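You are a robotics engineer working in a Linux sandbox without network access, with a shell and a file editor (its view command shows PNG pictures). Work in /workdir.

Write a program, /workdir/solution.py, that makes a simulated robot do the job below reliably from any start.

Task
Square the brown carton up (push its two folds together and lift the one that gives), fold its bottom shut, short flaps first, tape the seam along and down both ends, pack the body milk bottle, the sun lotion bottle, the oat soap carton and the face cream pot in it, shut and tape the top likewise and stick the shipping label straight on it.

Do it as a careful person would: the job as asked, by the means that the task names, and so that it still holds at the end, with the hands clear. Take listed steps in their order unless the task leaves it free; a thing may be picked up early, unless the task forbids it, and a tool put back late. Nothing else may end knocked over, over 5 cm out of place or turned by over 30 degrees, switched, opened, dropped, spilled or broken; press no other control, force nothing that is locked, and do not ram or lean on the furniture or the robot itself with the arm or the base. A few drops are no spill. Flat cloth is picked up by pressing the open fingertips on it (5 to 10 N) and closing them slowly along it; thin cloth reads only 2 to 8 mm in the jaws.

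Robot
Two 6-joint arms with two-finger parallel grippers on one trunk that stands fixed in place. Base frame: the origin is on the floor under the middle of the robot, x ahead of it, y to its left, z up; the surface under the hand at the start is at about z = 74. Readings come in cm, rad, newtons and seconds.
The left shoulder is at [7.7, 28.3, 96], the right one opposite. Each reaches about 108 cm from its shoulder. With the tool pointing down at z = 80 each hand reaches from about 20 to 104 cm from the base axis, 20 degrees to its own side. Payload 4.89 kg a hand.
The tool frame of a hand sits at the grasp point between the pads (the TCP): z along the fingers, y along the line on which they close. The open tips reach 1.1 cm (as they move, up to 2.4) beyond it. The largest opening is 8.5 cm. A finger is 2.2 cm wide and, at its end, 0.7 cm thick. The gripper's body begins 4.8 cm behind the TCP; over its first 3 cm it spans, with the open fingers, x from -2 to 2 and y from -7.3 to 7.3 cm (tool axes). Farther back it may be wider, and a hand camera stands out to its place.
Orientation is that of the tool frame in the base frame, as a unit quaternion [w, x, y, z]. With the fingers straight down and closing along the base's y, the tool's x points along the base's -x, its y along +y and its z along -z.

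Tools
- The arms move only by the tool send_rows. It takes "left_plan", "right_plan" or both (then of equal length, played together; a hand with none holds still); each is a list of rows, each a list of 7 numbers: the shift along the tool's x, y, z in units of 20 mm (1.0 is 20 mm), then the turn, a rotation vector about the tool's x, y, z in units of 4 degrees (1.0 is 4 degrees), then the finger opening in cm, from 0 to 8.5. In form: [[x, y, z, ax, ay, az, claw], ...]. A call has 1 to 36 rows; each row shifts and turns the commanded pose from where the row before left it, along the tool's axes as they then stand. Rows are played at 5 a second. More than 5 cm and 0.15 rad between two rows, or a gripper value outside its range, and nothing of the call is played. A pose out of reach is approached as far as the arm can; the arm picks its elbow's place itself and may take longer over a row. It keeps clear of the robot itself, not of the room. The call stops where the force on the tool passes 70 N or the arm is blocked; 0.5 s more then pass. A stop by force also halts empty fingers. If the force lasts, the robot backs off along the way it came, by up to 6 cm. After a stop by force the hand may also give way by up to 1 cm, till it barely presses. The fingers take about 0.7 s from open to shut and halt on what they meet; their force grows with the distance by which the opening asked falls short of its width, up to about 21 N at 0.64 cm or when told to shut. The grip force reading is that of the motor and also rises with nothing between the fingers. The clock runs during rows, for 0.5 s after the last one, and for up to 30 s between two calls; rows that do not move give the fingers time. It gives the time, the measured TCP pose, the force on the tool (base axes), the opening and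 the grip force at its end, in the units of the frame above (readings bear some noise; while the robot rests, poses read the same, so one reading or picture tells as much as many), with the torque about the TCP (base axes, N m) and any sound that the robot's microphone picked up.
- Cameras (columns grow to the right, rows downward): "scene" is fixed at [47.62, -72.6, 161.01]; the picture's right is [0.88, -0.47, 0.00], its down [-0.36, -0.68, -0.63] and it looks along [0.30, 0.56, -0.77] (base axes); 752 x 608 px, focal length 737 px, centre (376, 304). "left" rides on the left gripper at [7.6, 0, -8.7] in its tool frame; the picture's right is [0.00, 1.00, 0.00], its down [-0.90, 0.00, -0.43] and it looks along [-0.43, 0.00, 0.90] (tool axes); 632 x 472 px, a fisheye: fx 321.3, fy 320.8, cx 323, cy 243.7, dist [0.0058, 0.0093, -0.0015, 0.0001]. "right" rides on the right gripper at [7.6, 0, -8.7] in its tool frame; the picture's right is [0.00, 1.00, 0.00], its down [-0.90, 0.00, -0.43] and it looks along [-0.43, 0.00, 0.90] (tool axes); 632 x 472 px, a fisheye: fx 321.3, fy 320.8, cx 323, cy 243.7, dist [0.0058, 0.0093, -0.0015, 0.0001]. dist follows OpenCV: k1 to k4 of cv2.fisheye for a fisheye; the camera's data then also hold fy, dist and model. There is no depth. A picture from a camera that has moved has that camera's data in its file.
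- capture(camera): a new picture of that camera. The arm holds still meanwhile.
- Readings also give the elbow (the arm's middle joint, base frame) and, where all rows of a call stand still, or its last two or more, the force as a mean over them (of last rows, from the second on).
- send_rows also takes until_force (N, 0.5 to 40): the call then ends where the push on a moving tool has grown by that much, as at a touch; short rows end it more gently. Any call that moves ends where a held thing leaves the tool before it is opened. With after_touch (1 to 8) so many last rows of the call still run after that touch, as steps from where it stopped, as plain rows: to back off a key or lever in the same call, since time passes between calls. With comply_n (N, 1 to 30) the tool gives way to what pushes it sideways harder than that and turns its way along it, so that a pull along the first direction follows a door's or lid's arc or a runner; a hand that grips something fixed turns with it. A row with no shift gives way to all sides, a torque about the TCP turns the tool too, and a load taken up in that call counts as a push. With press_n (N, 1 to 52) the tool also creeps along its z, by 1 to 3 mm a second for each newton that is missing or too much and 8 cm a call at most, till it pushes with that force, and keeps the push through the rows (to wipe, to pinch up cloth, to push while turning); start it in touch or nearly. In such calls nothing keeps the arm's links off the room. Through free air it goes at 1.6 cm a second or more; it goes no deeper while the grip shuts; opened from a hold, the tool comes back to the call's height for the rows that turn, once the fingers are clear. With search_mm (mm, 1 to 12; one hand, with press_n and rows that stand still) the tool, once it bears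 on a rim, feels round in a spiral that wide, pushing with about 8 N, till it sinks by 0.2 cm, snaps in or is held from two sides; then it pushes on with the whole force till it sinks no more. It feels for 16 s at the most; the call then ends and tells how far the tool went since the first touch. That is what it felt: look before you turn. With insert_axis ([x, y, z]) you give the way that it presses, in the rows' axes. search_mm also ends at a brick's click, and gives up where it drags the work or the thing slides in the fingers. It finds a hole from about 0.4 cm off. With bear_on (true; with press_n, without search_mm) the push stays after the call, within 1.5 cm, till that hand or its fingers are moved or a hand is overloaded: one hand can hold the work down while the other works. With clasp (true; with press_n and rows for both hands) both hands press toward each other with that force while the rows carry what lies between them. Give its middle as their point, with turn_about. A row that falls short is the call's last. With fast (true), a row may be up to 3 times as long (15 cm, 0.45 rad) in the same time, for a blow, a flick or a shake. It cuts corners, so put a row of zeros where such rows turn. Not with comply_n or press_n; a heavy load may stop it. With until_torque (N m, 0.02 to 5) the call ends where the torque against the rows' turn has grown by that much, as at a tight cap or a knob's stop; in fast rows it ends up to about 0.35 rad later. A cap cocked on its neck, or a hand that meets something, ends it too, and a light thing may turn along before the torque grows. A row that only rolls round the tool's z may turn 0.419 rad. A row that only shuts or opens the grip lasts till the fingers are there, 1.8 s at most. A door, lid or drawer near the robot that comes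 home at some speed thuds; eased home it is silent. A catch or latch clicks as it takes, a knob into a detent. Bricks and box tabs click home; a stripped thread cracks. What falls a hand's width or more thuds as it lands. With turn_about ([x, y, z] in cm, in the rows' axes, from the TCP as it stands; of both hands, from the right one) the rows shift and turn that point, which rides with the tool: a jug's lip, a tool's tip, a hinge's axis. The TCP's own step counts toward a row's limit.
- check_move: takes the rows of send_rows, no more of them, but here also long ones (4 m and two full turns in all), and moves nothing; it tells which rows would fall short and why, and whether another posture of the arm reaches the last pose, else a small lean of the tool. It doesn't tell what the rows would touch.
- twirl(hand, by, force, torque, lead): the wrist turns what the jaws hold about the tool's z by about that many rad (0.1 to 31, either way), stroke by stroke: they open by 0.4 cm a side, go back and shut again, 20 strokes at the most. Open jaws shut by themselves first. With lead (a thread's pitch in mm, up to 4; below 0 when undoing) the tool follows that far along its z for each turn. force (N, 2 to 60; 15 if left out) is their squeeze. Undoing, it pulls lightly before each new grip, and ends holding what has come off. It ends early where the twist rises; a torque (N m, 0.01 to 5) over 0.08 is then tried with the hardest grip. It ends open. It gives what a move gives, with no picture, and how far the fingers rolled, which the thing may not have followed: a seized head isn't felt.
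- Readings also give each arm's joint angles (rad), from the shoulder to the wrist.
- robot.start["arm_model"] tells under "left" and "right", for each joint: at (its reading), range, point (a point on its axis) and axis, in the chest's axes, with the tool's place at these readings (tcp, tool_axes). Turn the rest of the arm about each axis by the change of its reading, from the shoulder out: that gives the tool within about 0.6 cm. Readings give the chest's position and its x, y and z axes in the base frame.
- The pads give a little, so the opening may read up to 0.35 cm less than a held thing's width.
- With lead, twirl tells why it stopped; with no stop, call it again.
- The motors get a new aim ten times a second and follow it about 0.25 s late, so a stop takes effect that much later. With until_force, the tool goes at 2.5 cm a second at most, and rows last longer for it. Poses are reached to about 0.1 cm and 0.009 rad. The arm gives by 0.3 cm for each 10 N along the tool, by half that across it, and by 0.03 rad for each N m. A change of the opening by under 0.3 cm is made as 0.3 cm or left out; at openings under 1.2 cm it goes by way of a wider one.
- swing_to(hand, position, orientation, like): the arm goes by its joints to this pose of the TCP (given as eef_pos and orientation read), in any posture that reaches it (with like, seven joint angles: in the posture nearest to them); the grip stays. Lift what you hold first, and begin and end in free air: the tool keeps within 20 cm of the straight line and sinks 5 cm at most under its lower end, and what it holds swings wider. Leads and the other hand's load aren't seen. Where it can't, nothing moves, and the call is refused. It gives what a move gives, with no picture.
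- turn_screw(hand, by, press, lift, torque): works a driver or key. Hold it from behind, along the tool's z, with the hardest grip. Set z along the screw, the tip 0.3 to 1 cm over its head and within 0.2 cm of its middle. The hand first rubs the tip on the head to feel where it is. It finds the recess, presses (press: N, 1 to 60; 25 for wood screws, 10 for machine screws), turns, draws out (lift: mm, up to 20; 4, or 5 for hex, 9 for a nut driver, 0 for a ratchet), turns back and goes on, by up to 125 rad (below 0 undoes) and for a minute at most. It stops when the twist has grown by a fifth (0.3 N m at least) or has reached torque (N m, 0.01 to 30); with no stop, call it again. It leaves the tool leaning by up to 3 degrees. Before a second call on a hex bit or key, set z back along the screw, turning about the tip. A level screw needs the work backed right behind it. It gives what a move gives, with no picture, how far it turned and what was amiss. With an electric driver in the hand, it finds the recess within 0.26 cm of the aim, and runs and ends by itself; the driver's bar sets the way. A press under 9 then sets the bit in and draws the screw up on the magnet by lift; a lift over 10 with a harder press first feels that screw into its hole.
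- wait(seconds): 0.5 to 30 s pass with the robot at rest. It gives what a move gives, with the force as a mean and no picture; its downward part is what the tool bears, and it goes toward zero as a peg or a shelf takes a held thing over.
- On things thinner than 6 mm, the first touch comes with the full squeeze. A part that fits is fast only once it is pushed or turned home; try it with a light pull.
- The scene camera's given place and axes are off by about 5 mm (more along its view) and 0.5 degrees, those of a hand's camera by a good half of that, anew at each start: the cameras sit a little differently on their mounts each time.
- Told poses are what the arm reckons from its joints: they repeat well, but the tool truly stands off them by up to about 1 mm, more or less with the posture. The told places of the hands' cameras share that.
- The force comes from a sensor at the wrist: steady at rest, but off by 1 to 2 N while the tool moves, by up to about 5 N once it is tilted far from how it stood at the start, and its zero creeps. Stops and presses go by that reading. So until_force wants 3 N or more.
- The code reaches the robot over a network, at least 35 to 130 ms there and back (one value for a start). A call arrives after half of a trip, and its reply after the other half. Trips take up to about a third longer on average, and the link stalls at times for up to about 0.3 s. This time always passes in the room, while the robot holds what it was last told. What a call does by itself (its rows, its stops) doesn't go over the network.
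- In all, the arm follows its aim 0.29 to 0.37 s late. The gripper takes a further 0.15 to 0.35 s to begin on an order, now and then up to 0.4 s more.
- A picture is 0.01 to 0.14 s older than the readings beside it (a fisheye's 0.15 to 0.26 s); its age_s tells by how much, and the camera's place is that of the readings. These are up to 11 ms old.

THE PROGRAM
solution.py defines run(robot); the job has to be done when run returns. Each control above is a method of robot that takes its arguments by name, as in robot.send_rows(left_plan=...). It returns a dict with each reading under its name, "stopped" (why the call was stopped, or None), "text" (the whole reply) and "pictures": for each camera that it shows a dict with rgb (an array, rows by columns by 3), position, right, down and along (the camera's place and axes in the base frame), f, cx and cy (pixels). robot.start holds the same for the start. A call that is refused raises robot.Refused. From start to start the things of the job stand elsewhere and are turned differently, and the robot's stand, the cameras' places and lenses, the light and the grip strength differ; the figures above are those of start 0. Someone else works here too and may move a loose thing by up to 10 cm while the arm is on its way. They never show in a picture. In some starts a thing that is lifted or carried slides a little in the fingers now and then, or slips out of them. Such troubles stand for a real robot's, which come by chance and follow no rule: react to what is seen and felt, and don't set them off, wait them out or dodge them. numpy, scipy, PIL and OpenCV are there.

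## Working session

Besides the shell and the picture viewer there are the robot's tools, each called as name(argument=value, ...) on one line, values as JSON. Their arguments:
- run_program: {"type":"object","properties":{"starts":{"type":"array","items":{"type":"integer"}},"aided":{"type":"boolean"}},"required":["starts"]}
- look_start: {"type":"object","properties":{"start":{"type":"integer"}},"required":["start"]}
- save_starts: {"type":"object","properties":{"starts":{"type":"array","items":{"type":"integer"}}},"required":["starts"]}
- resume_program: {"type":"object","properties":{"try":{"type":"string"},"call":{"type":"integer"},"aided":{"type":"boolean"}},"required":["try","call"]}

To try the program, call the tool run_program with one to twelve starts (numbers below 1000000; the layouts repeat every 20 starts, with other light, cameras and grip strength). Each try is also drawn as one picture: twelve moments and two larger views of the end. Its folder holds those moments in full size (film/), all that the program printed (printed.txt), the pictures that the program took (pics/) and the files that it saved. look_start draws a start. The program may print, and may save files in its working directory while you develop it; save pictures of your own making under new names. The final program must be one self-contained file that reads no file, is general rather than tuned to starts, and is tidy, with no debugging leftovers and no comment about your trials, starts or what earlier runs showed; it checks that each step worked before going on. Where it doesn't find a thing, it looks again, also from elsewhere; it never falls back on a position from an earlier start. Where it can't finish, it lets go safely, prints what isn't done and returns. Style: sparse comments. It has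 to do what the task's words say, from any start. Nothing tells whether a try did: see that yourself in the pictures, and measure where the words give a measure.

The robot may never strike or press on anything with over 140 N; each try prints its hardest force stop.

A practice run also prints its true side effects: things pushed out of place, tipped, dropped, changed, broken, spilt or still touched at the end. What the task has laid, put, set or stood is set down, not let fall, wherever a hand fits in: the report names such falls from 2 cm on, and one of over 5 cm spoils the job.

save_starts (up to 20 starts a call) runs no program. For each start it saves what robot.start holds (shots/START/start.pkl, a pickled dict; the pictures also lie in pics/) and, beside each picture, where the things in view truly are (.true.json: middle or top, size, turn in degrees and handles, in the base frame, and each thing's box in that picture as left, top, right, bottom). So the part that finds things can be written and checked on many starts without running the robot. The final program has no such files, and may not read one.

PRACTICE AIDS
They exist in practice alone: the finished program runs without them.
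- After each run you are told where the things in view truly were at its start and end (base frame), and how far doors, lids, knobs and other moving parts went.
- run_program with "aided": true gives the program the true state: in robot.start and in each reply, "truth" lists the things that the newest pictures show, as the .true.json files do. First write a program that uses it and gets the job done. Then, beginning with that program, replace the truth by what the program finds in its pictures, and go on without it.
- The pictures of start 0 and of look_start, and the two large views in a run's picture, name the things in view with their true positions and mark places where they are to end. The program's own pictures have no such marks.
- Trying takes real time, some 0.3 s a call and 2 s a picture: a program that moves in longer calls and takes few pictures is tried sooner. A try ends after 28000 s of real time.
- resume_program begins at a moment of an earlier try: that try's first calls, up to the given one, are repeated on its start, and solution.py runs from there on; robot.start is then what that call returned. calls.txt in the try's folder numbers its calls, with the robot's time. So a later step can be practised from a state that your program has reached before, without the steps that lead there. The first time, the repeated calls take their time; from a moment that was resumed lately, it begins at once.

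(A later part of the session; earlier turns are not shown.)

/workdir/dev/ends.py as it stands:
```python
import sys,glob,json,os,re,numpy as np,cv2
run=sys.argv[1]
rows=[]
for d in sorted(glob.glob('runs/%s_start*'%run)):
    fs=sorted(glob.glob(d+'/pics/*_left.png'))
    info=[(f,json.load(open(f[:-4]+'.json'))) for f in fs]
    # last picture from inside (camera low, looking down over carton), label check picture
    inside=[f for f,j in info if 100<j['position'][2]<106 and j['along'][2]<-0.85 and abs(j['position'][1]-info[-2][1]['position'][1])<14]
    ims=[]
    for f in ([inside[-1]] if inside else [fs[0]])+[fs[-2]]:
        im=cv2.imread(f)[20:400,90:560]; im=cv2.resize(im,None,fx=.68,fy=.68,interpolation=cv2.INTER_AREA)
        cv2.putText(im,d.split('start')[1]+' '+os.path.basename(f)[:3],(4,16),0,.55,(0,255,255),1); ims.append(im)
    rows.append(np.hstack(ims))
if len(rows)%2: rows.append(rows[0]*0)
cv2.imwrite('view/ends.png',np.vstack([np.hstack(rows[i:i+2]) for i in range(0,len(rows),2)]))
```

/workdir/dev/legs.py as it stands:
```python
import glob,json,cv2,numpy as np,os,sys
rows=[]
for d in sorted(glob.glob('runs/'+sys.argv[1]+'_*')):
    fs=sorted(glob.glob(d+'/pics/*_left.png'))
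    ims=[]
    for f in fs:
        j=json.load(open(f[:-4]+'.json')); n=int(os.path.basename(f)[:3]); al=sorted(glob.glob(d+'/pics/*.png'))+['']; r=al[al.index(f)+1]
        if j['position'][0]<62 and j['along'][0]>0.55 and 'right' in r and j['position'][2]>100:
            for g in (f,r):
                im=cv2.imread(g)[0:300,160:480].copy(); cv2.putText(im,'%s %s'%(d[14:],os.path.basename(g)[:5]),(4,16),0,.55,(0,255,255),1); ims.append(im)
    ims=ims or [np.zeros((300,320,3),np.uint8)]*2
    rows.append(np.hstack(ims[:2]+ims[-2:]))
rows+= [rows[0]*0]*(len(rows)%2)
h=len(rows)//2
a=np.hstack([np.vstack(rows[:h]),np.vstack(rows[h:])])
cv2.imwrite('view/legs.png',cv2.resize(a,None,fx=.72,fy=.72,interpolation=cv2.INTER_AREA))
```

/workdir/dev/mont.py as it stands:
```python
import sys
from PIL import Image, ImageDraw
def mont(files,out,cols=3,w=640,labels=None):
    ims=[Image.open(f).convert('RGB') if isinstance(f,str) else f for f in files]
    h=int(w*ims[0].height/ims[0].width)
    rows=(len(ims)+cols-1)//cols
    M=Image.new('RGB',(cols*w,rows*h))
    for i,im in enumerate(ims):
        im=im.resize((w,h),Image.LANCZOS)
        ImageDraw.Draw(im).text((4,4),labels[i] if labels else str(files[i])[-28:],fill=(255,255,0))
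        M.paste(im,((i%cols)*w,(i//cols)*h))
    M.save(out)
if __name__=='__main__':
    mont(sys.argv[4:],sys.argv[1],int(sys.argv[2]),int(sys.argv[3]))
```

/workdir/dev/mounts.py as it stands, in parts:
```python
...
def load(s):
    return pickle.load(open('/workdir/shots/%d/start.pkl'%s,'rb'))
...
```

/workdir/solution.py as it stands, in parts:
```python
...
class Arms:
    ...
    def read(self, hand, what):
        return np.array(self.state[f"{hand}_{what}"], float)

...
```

```bash
cd /workdir && sed -i 's/\[fs\[-2\]\]/[fs[-1]]/' dev/ends.py; python3 dev/ends.py 072; python3 dev/legs.py 072; ls runs/072_start293/pics/*_left.png | xargs -n1 basename | tr '\n' ' '
```

```text
000_left.png 003_left.png 008_left.png 013_left.png 023_left.png 044_left.png 058_left.png 072_left.png 097_left.png 119_left.png 138_left.png 142_left.png 176_left.png 180_left.png 185_left.png 197_left.png 209_left.png 219_left.png 223_left.png 226_left.png 241_left.png 245_left.png 249_left.png 252_left.png 267_left.png 270_left.png 280_left.png 283_left.png 298_left.png 301_left.png 305_left.png 308_left.png 328_left.png 332_left.png 335_left.png 338_left.png 353_left.png 356_left.png 377_left.png 388_left.png 406_left.png 409_left.png 443_left.png 447_left.png 451_left.png 464_left.png 488_left.png 
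```

View /workdir/view/ends.png

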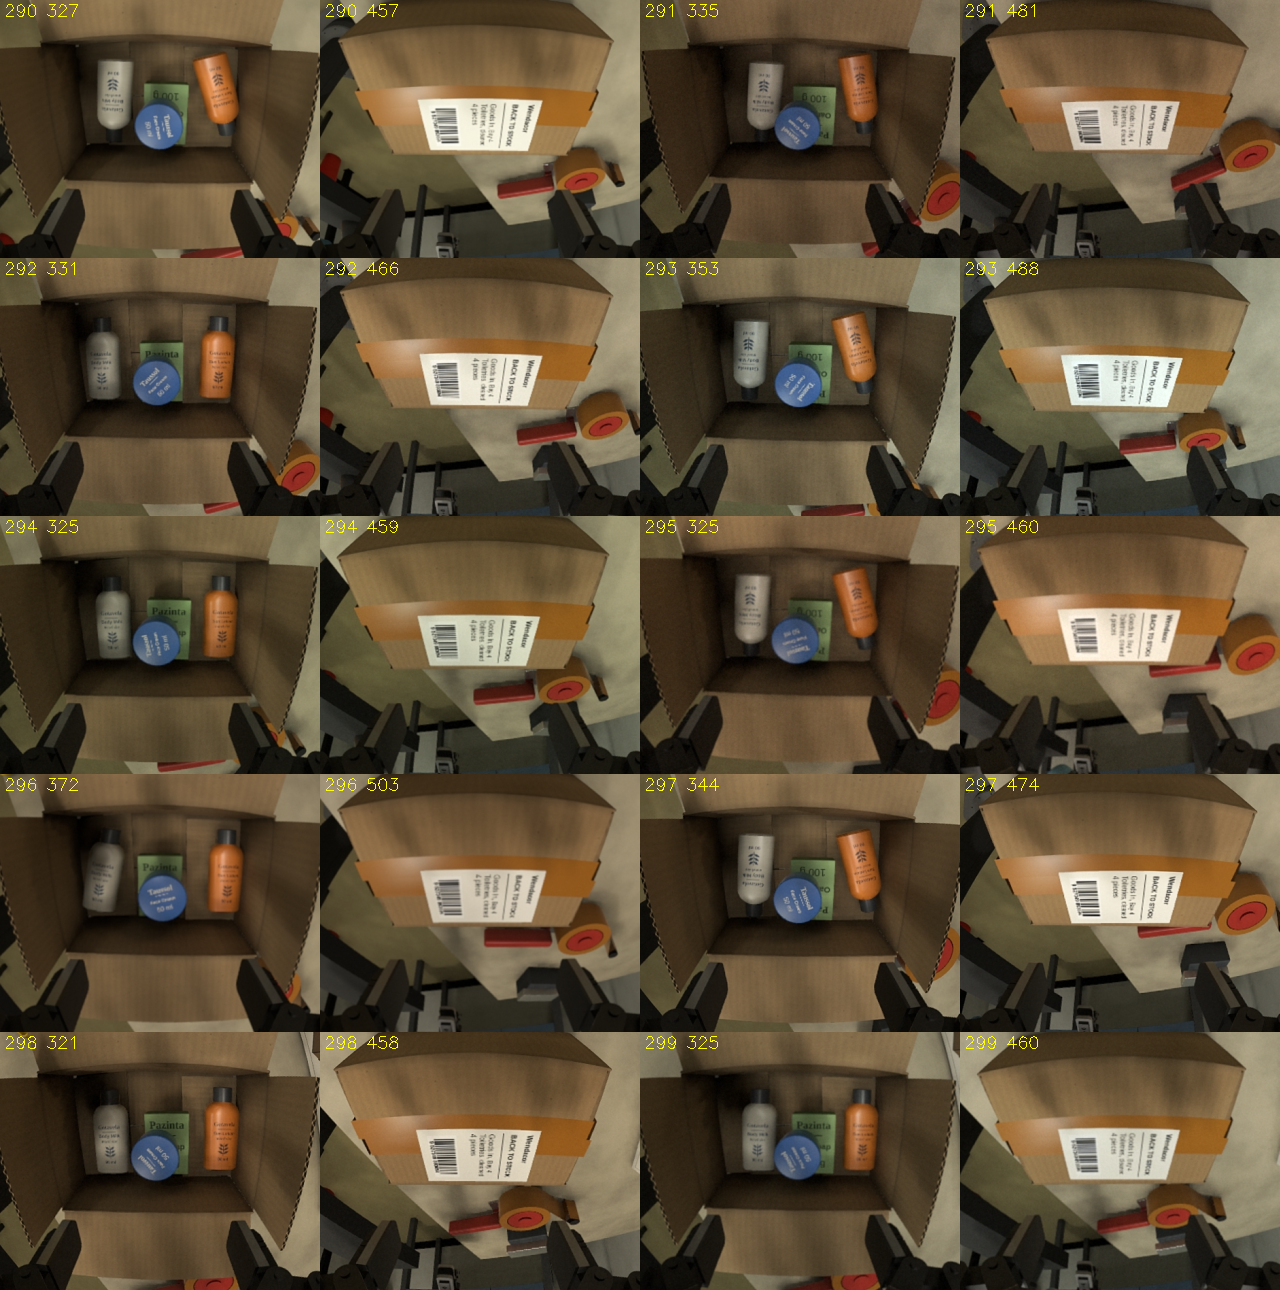

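View /workdir/view/legs.png

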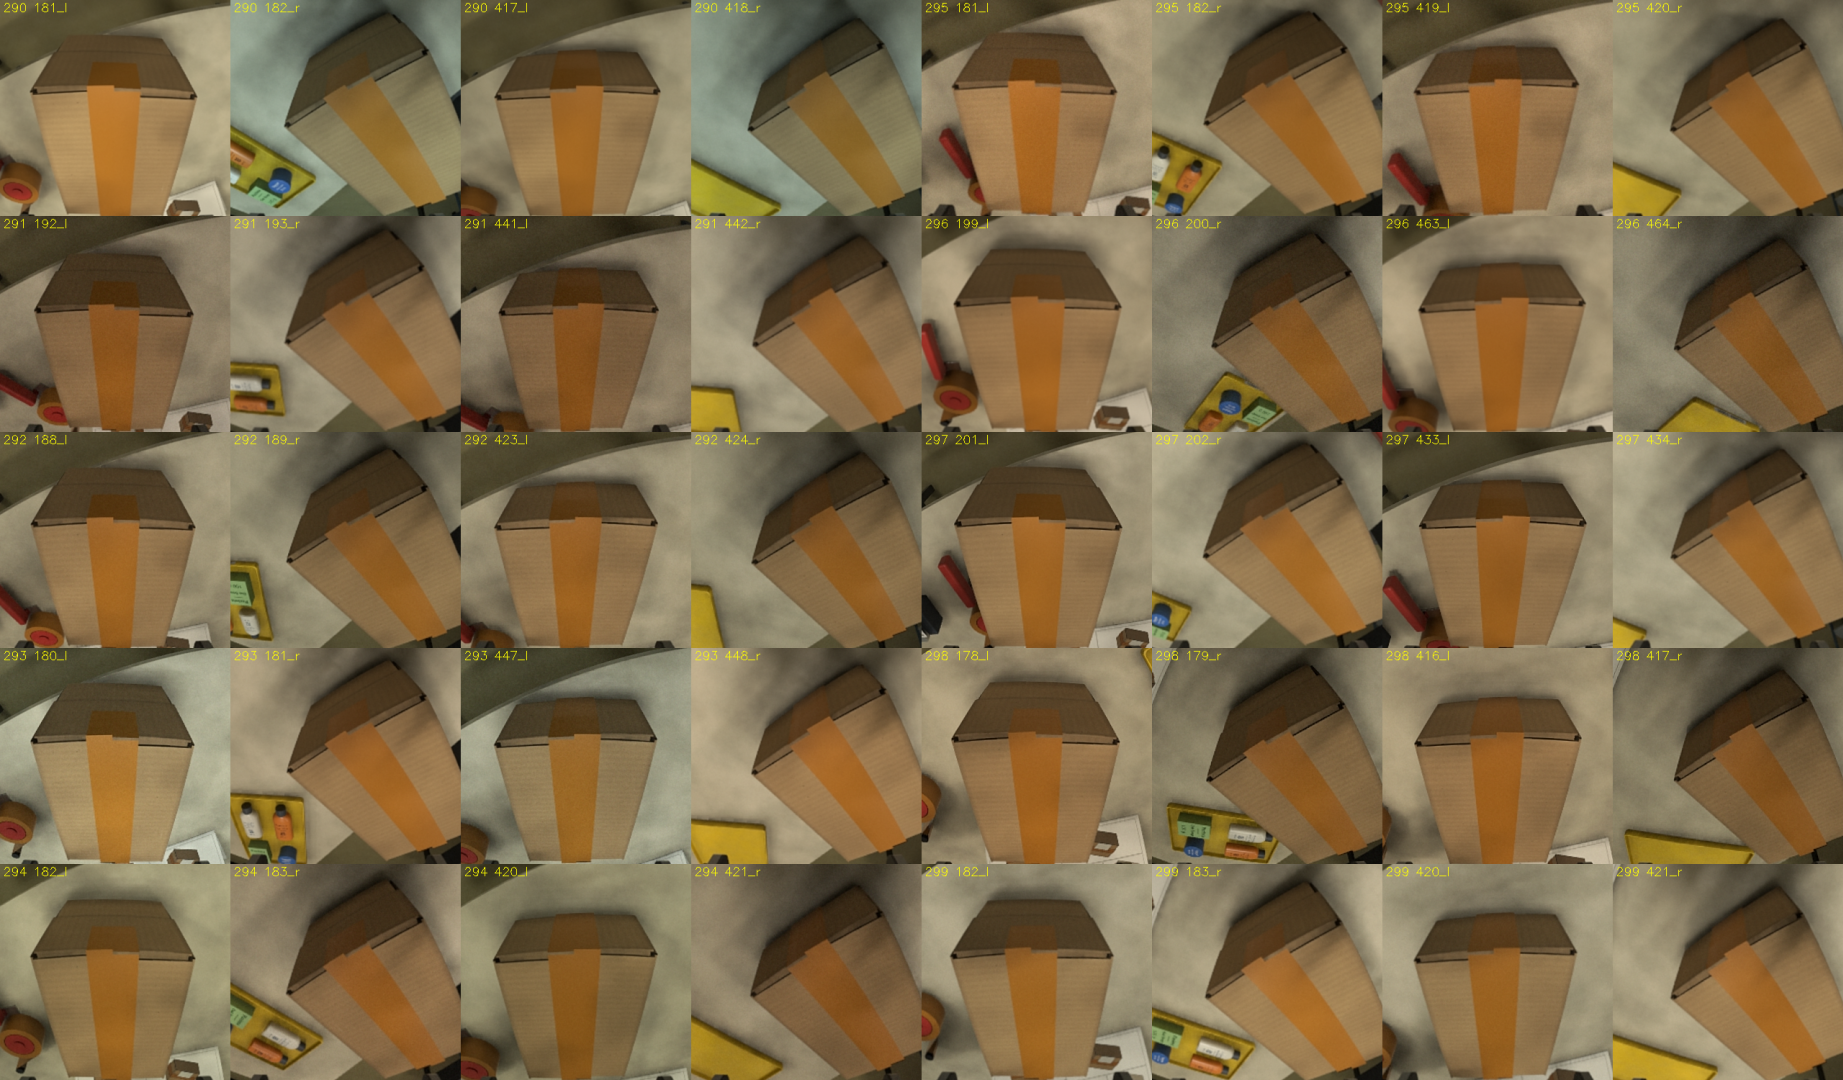

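```bash
cd /workdir && cat > /tmp/t.py <<'E'
import glob,json,os,cv2,numpy as np
rows=[]
for r,lo,hi in (('071_start280',190,416),('071_start287',184,351),('072_start296',201,373),('072_start293',290,354)):
    fs=[f for f in sorted(glob.glob('runs/%s/pics/*.png'%r)) if lo<int(os.path.basename(f)[:3])<hi]
    print(r,' '.join('%s(%d,%d,%d)'%(os.path.basename(f)[:5],*json.load(open(f[:-4]+'.json'))['position']) for f in fs))
E
python3 /tmp/t.py
```

```text
071_start280 193_l(64,21,126) 194_r(64,-21,127) 198_r(64,-22,114) 201_r(63,-38,114) 217_l(64,22,126) 218_r(64,-21,126) 222_r(56,-17,114) 225_r(40,-15,114) 244_l(64,22,126) 245_r(64,-21,126) 248_r(59,-22,114) 251_r(43,-20,114) 268_l(64,21,126) 269_r(64,-21,126) 272_r(66,-19,114) 275_r(63,-35,114) 278_l(71,20,115) 279_r(56,-18,115) 291_l(72,19,120) 292_r(57,-19,120) 303_l(72,20,115) 304_r(58,-20,116) 312_l(73,20,116) 313_r(58,-19,116) 317_l(75,47,109) 320_l(71,44,90) 335_l(67,5,104) 338_l(72,20,115) 339_r(58,-20,116) 342_l(74,47,109) 345_l(72,36,90) 360_l(67,5,104) 363_l(73,20,115) 364_r(58,-19,116) 373_l(75,47,109) 376_l(57,43,90) 390_l(67,5,104) 394_l(73,19,115) 395_r(58,-20,116) 398_l(74,47,109) 401_l(68,43,90) 415_l(65,5,104)
071_start287 186_l(66,20,115) 187_r(51,-19,115) 198_l(68,20,120) 199_r(53,-20,120) 211_l(68,20,116) 212_r(53,-19,116) 221_l(68,19,116) 222_r(53,-20,116) 225_l(73,35,109) 228_l(56,25,90) 244_l(63,5,104) 247_l(68,19,116) 248_r(53,-19,116) 251_l(73,35,109) 254_l(58,34,90) 269_l(63,5,104) 272_l(68,20,115) 273_r(53,-19,116) 282_l(73,35,109) 285_l(70,24,90) 300_l(63,5,104) 303_l(68,20,115) 304_r(53,-19,115) 308_l(73,35,109) 311_l(81,39,90) 324_l(67,20,116) 325_r(52,-19,116) 328_l(61,5,104) 332_l(81,39,109) 335_l(81,39,90) 350_l(61,5,104)
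072_start296 203_l(66,20,115) 204_r(52,-19,115) 216_l(68,20,120) 217_r(53,-19,120) 228_l(68,20,115) 229_r(53,-20,116) 238_l(68,20,116) 239_r(53,-19,116) 242_l(56,44,109) 246_l(50,51,90) 261_l(62,5,104) 264_l(68,20,116) 265_r(53,-19,116) 268_l(56,45,109) 271_l(58,51,90) 286_l(62,5,104) 289_l(68,20,115) 290_r(54,-20,116) 299_l(56,45,109) 302_l(50,37,90) 317_l(67,20,115) 318_r(54,-20,116) 321_l(60,6,104) 329_l(52,37,109) 332_l(48,37,90) 347_l(60,5,104) 350_l(66,20,116) 351_r(51,-19,116) 355_l(56,44,109) 358_l(61,36,90) 372_l(60,6,104)
072_start293 298_l(63,5,104) 301_l(68,20,116) 302_r(53,-19,115) 305_l(67,47,109) 308_l(60,52,90) 328_l(67,20,116) 329_r(52,-19,116) 332_l(61,6,104) 335_l(60,51,109) 338_l(60,51,90) 353_l(62,6,104)
```

```bash
cd /workdir && python3 dev/mont.py view/m.png 5 380 runs/071_start280/pics/{198_right,222_right,248_right,272_right}.png runs/071_start287/pics/{311_left,328_left,335_left}.png runs/072_start296/pics/{302_left,321_left,329_left}.png runs/072_start293/pics/{298_left,308_left,328_left,332_left,338_left}.png; grep -n "" runs/072_start293/calls.txt | sed -n 272,292p | tr '\n' ';'
```

```text
272:272 576.3 s wait;273:273 579.9 s send_rows;274:274 582.5 s send_rows;275:275 583.6 s send_rows;276:276 584.8 s send_rows;277:277 588.9 s send_rows;278:278 591.3 s send_rows;279:279 592.8 s send_rows;280:280 594.2 s send_rows;281:281 598.0 s send_rows;282:282 599.1 s wait;283:283 599.1 s capture;284:284 599.2 s capture;285:285 602.3 s send_rows;286:286 603.4 s wait;287:287 603.5 s capture;288:288 607.0 s send_rows;289:289 608.1 s wait;290:290 608.3 s capture;291:291 610.5 s send_rows;292:292 611.6 s wait;
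```

View /workdir/view/m.png

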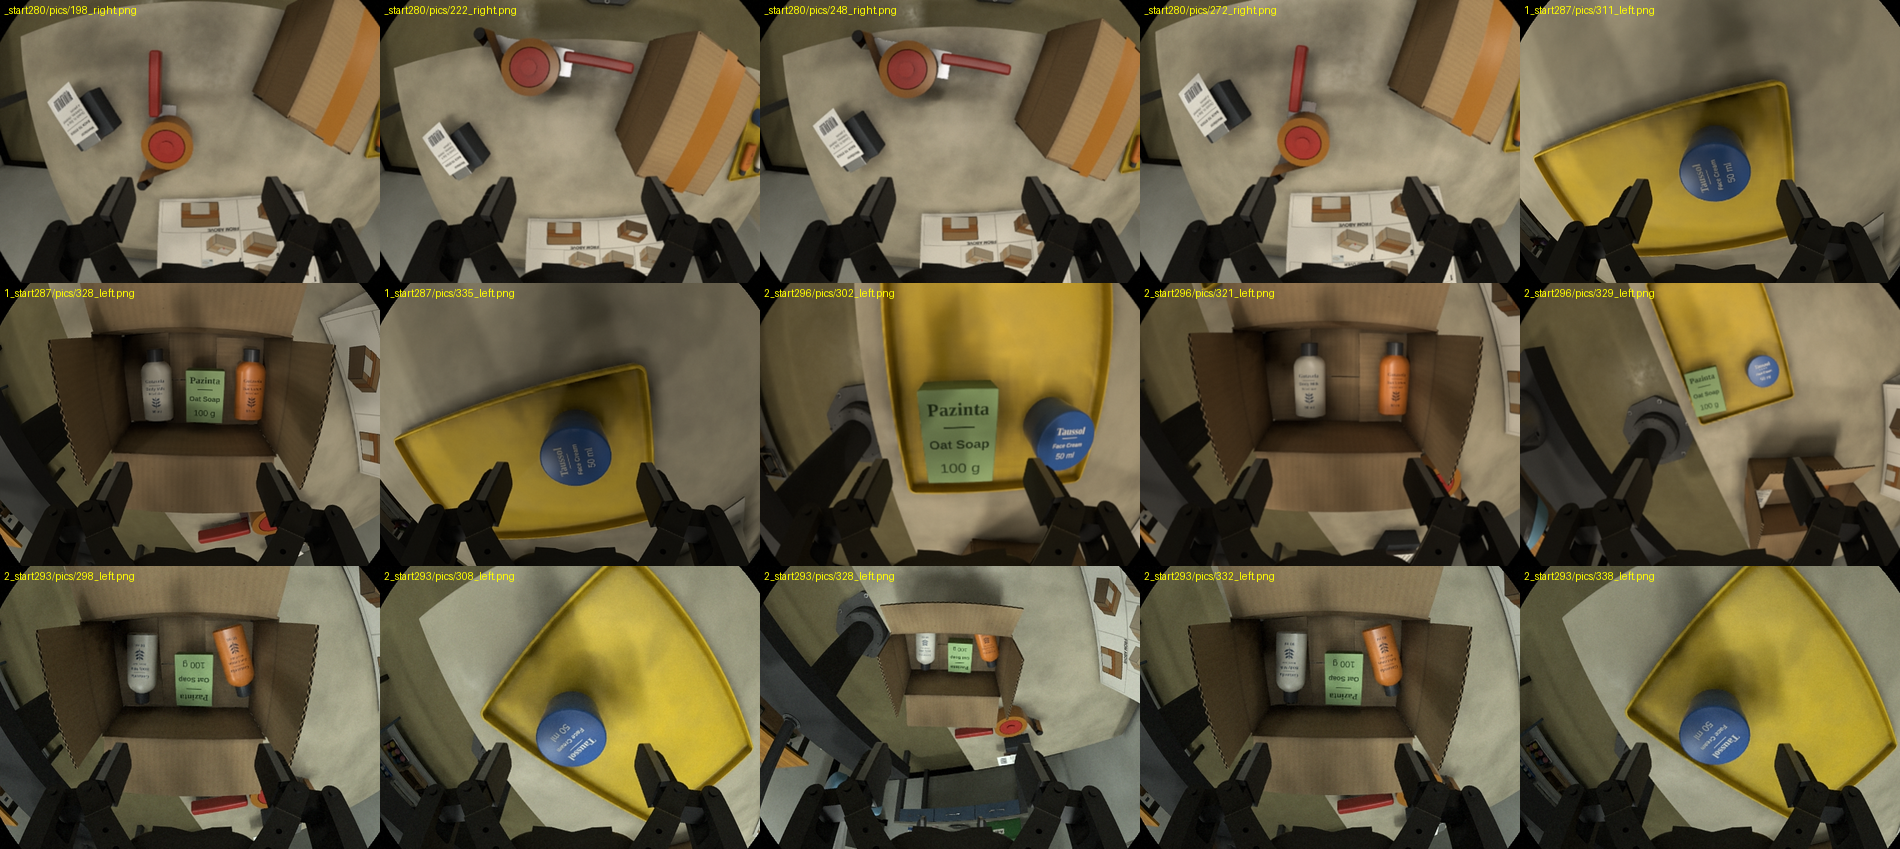

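View /workdir/runs/072_start296/film.png

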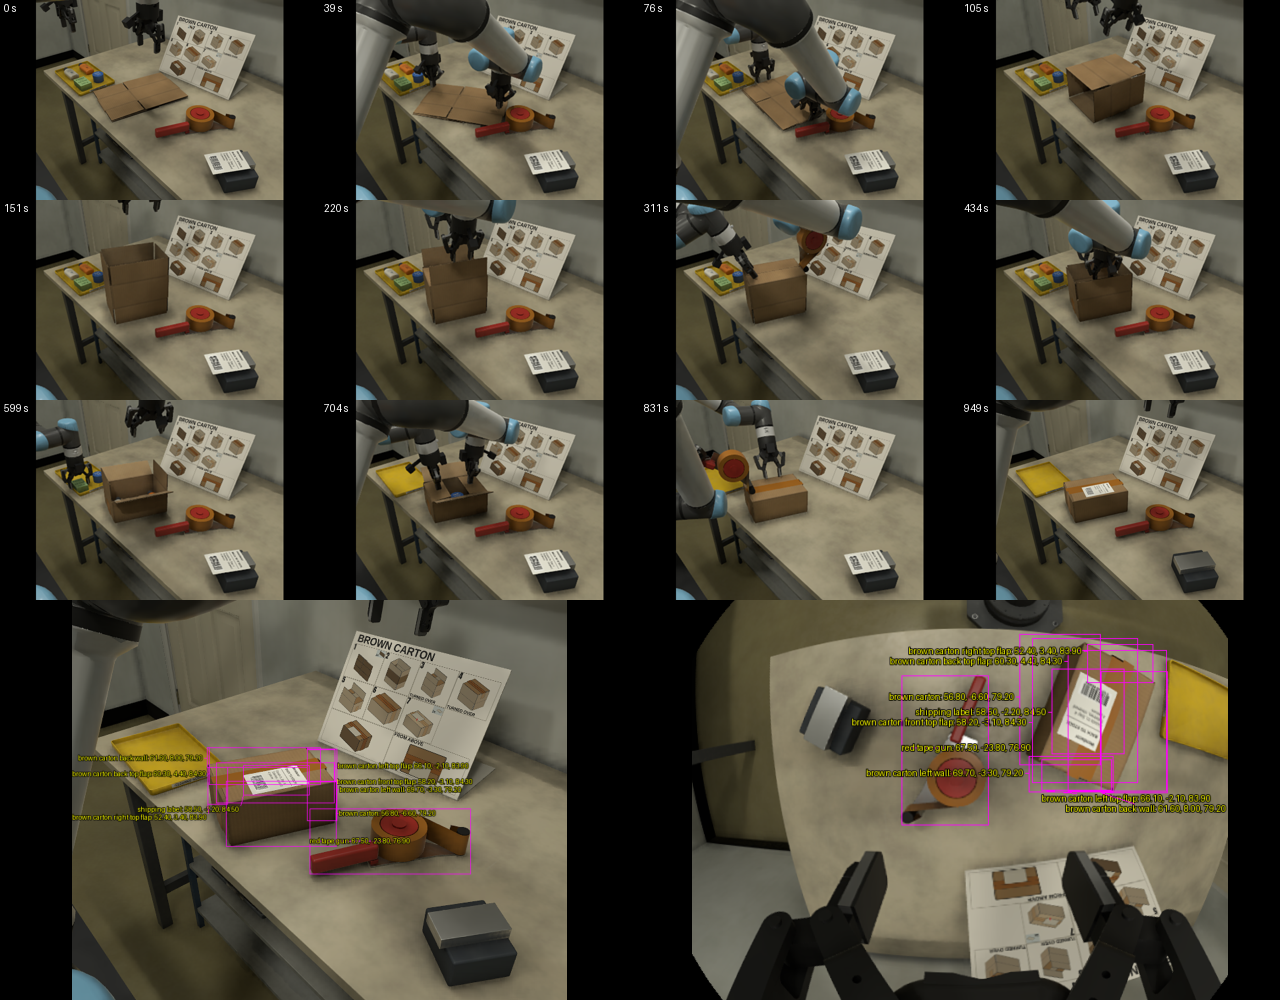

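```bash
cd /workdir && cat src/d_plan.py; cmp solution.py runs/072_start299/solution.py && cmp solution.py runs/071_start280/solution.py && echo same; grep -nE "DEV|truth|open\(|pickle|globals|imwrite|sleep|\bstart [0-9]" solution.py; grep -n "print(" solution.py; awk 'length>120' solution.py; python3 - <<'E'
import ast,re,collections
s=open('solution.py').read(); t=ast.parse(s)
names=[n.name for n in ast.walk(t) if isinstance(n,(ast.FunctionDef,ast.ClassDef))]+[x.id for n in t.body if isinstance(n,ast.Assign) for g in n.targets for x in ast.walk(g) if isinstance(x,ast.Name)]+[(a.asname or a.name) for n in t.body if isinstance(n,(ast.Import,ast.ImportFrom)) for a in n.names]
print('unused:',[n for n in names if len(re.findall(r'\b%s\b'%n,s))<2])
E
```

```text
# ---- Making room: things are slid to where the fingers fit beside them.

def room_round(solids, far=139):
    """A function that tells how far points on the table are from the solids and from a line across the table."""
    blocked = np.zeros((280, 400), np.uint8)
    for points in solids:
        cv2.fillConvexPoly(blocked, cv2.convexHull((2 * points[:, 1::-1] + (200, 0)).round().astype(np.int32)), 1)
    blocked[round(2 * far):] = 1
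    distance = (ndimage.distance_transform_edt(1 - blocked) - ndimage.distance_transform_edt(blocked)) / 2
    return lambda xs, ys: distance[np.clip(np.rint(2 * xs), 0, 279).astype(int),
                                   np.clip(np.rint(2 * ys) + 200, 0, 399).astype(int)]


def kit(seen):
    """The solids of the tray and the tape gun."""
    gun = [THINGS["tape gun"].solids[1], np.vstack([drum(5.4, [0]), drum(1.5, [0], -GUN_ROLL[0], -GUN_ROLL[1])])]
    return [placed(THINGS["tray"].solids[0], seen["tray"]), *(placed(points, seen["tape gun"]) for points in gun)]


def outline(xs, ys):
    corners = block(xs, ys, [0])[[0, 1, 3, 2]]
    return np.vstack([np.linspace(a, b, math.ceil(norm(b - a) / 2), endpoint=False)
                      for a, b in zip(corners, np.roll(corners, 1, axis=0))])


def slide_route(flat, room, edge):
    """The cheapest way to a pose in which the carton can be squared; empty if it lies well already."""
    yaw = wrap(flat[2] + 90) - 90
    spans = (np.arange(-32, 17), np.arange(-18, 19),
             5 * np.arange(round(min(0, -90 - yaw) / 5) - 4, round(max(0, -90 - yaw) / 5) + 5))
    poses = np.stack(np.meshgrid(*spans, indexing="ij"), -1) + vec(flat[0], flat[1], yaw)
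    xs, ys, yaws = np.moveaxis(poses, -1, 0)
    start = tuple(int(np.argmin(abs(span))) for span in spans)

    def clearance(points):
        turned = [points @ turn(Z, angle).T for angle in yaws[0, 0]]
        return np.dstack([room(xs[..., :1] + p[:, 0], ys[..., :1] + p[:, 1]).min(axis=2) for p in turned])

    body = clearance(outline((-18.5, 18.5), (-12.65, 12.65)))
    hands = clearance(np.vstack([outline((-22.2, -18.5), (-3.7, 3.7)), outline((18.5, 25), (-2.2, 2.2))]))
    nearest = max(53, edge + 10)

    def unfit(spare):
        lacks = (20 * (spare - hands), 10 * (spare - body), 10 * (nearest + spare - xs),
                 4 * (xs + spare - min(edge + 27, 76)), 3 * (abs(yaws + 90) + 5 * spare - 15))
        return sum(np.maximum(lack, 0) for lack in lacks)

    toll = 1 + 4 * np.maximum(2 - body, 0) ** 2 + 20 * np.maximum(nearest - 3 - xs, 0)
    nodes = np.arange(toll.size).reshape(toll.shape)
    links = []
    for way in list(itertools.product((-1, 0, 1), repeat=3))[:13]:
        a, b = (tuple(slice(max(0, s * w), n + min(0, s * w)) for w, n in zip(way, toll.shape)) for s in (1, -1))
        links.append([part.ravel() for part in ((toll[a] + toll[b]) * norm(vec(*way) * (1, 1, 1.5)) / 8,
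                                                nodes[a], nodes[b])])
    costs, rows, columns = (np.concatenate(part) for part in zip(*links))
    cost, before = csgraph.dijkstra(sparse.csr_matrix((costs, (rows, columns)), shape=(toll.size,) * 2),
                                    directed=False, indices=nodes[start], return_predecessors=True)
    route = [int(np.argmin(cost + unfit(1.2).ravel()))]
    if unfit(0.0)[start] <= unfit(0.0).flat[route[0]] + 3:
        return []
    while before[route[-1]] >= 0:
        route.append(before[route[-1]])
    return list(poses.reshape(-1, 3)[route[::-1]])
same
666:                print(f"Trying again: {trouble}")
1243:        print(f"The {name} stays as it lies in the carton.")
1363:            print(f"Could not {name}: {trouble}.")
1365:                print(f"Not done: {'; '.join(name for name, _ in steps[done:])}.")
1367:    print("The carton is packed, taped and labelled.")
unused: ['run']
```

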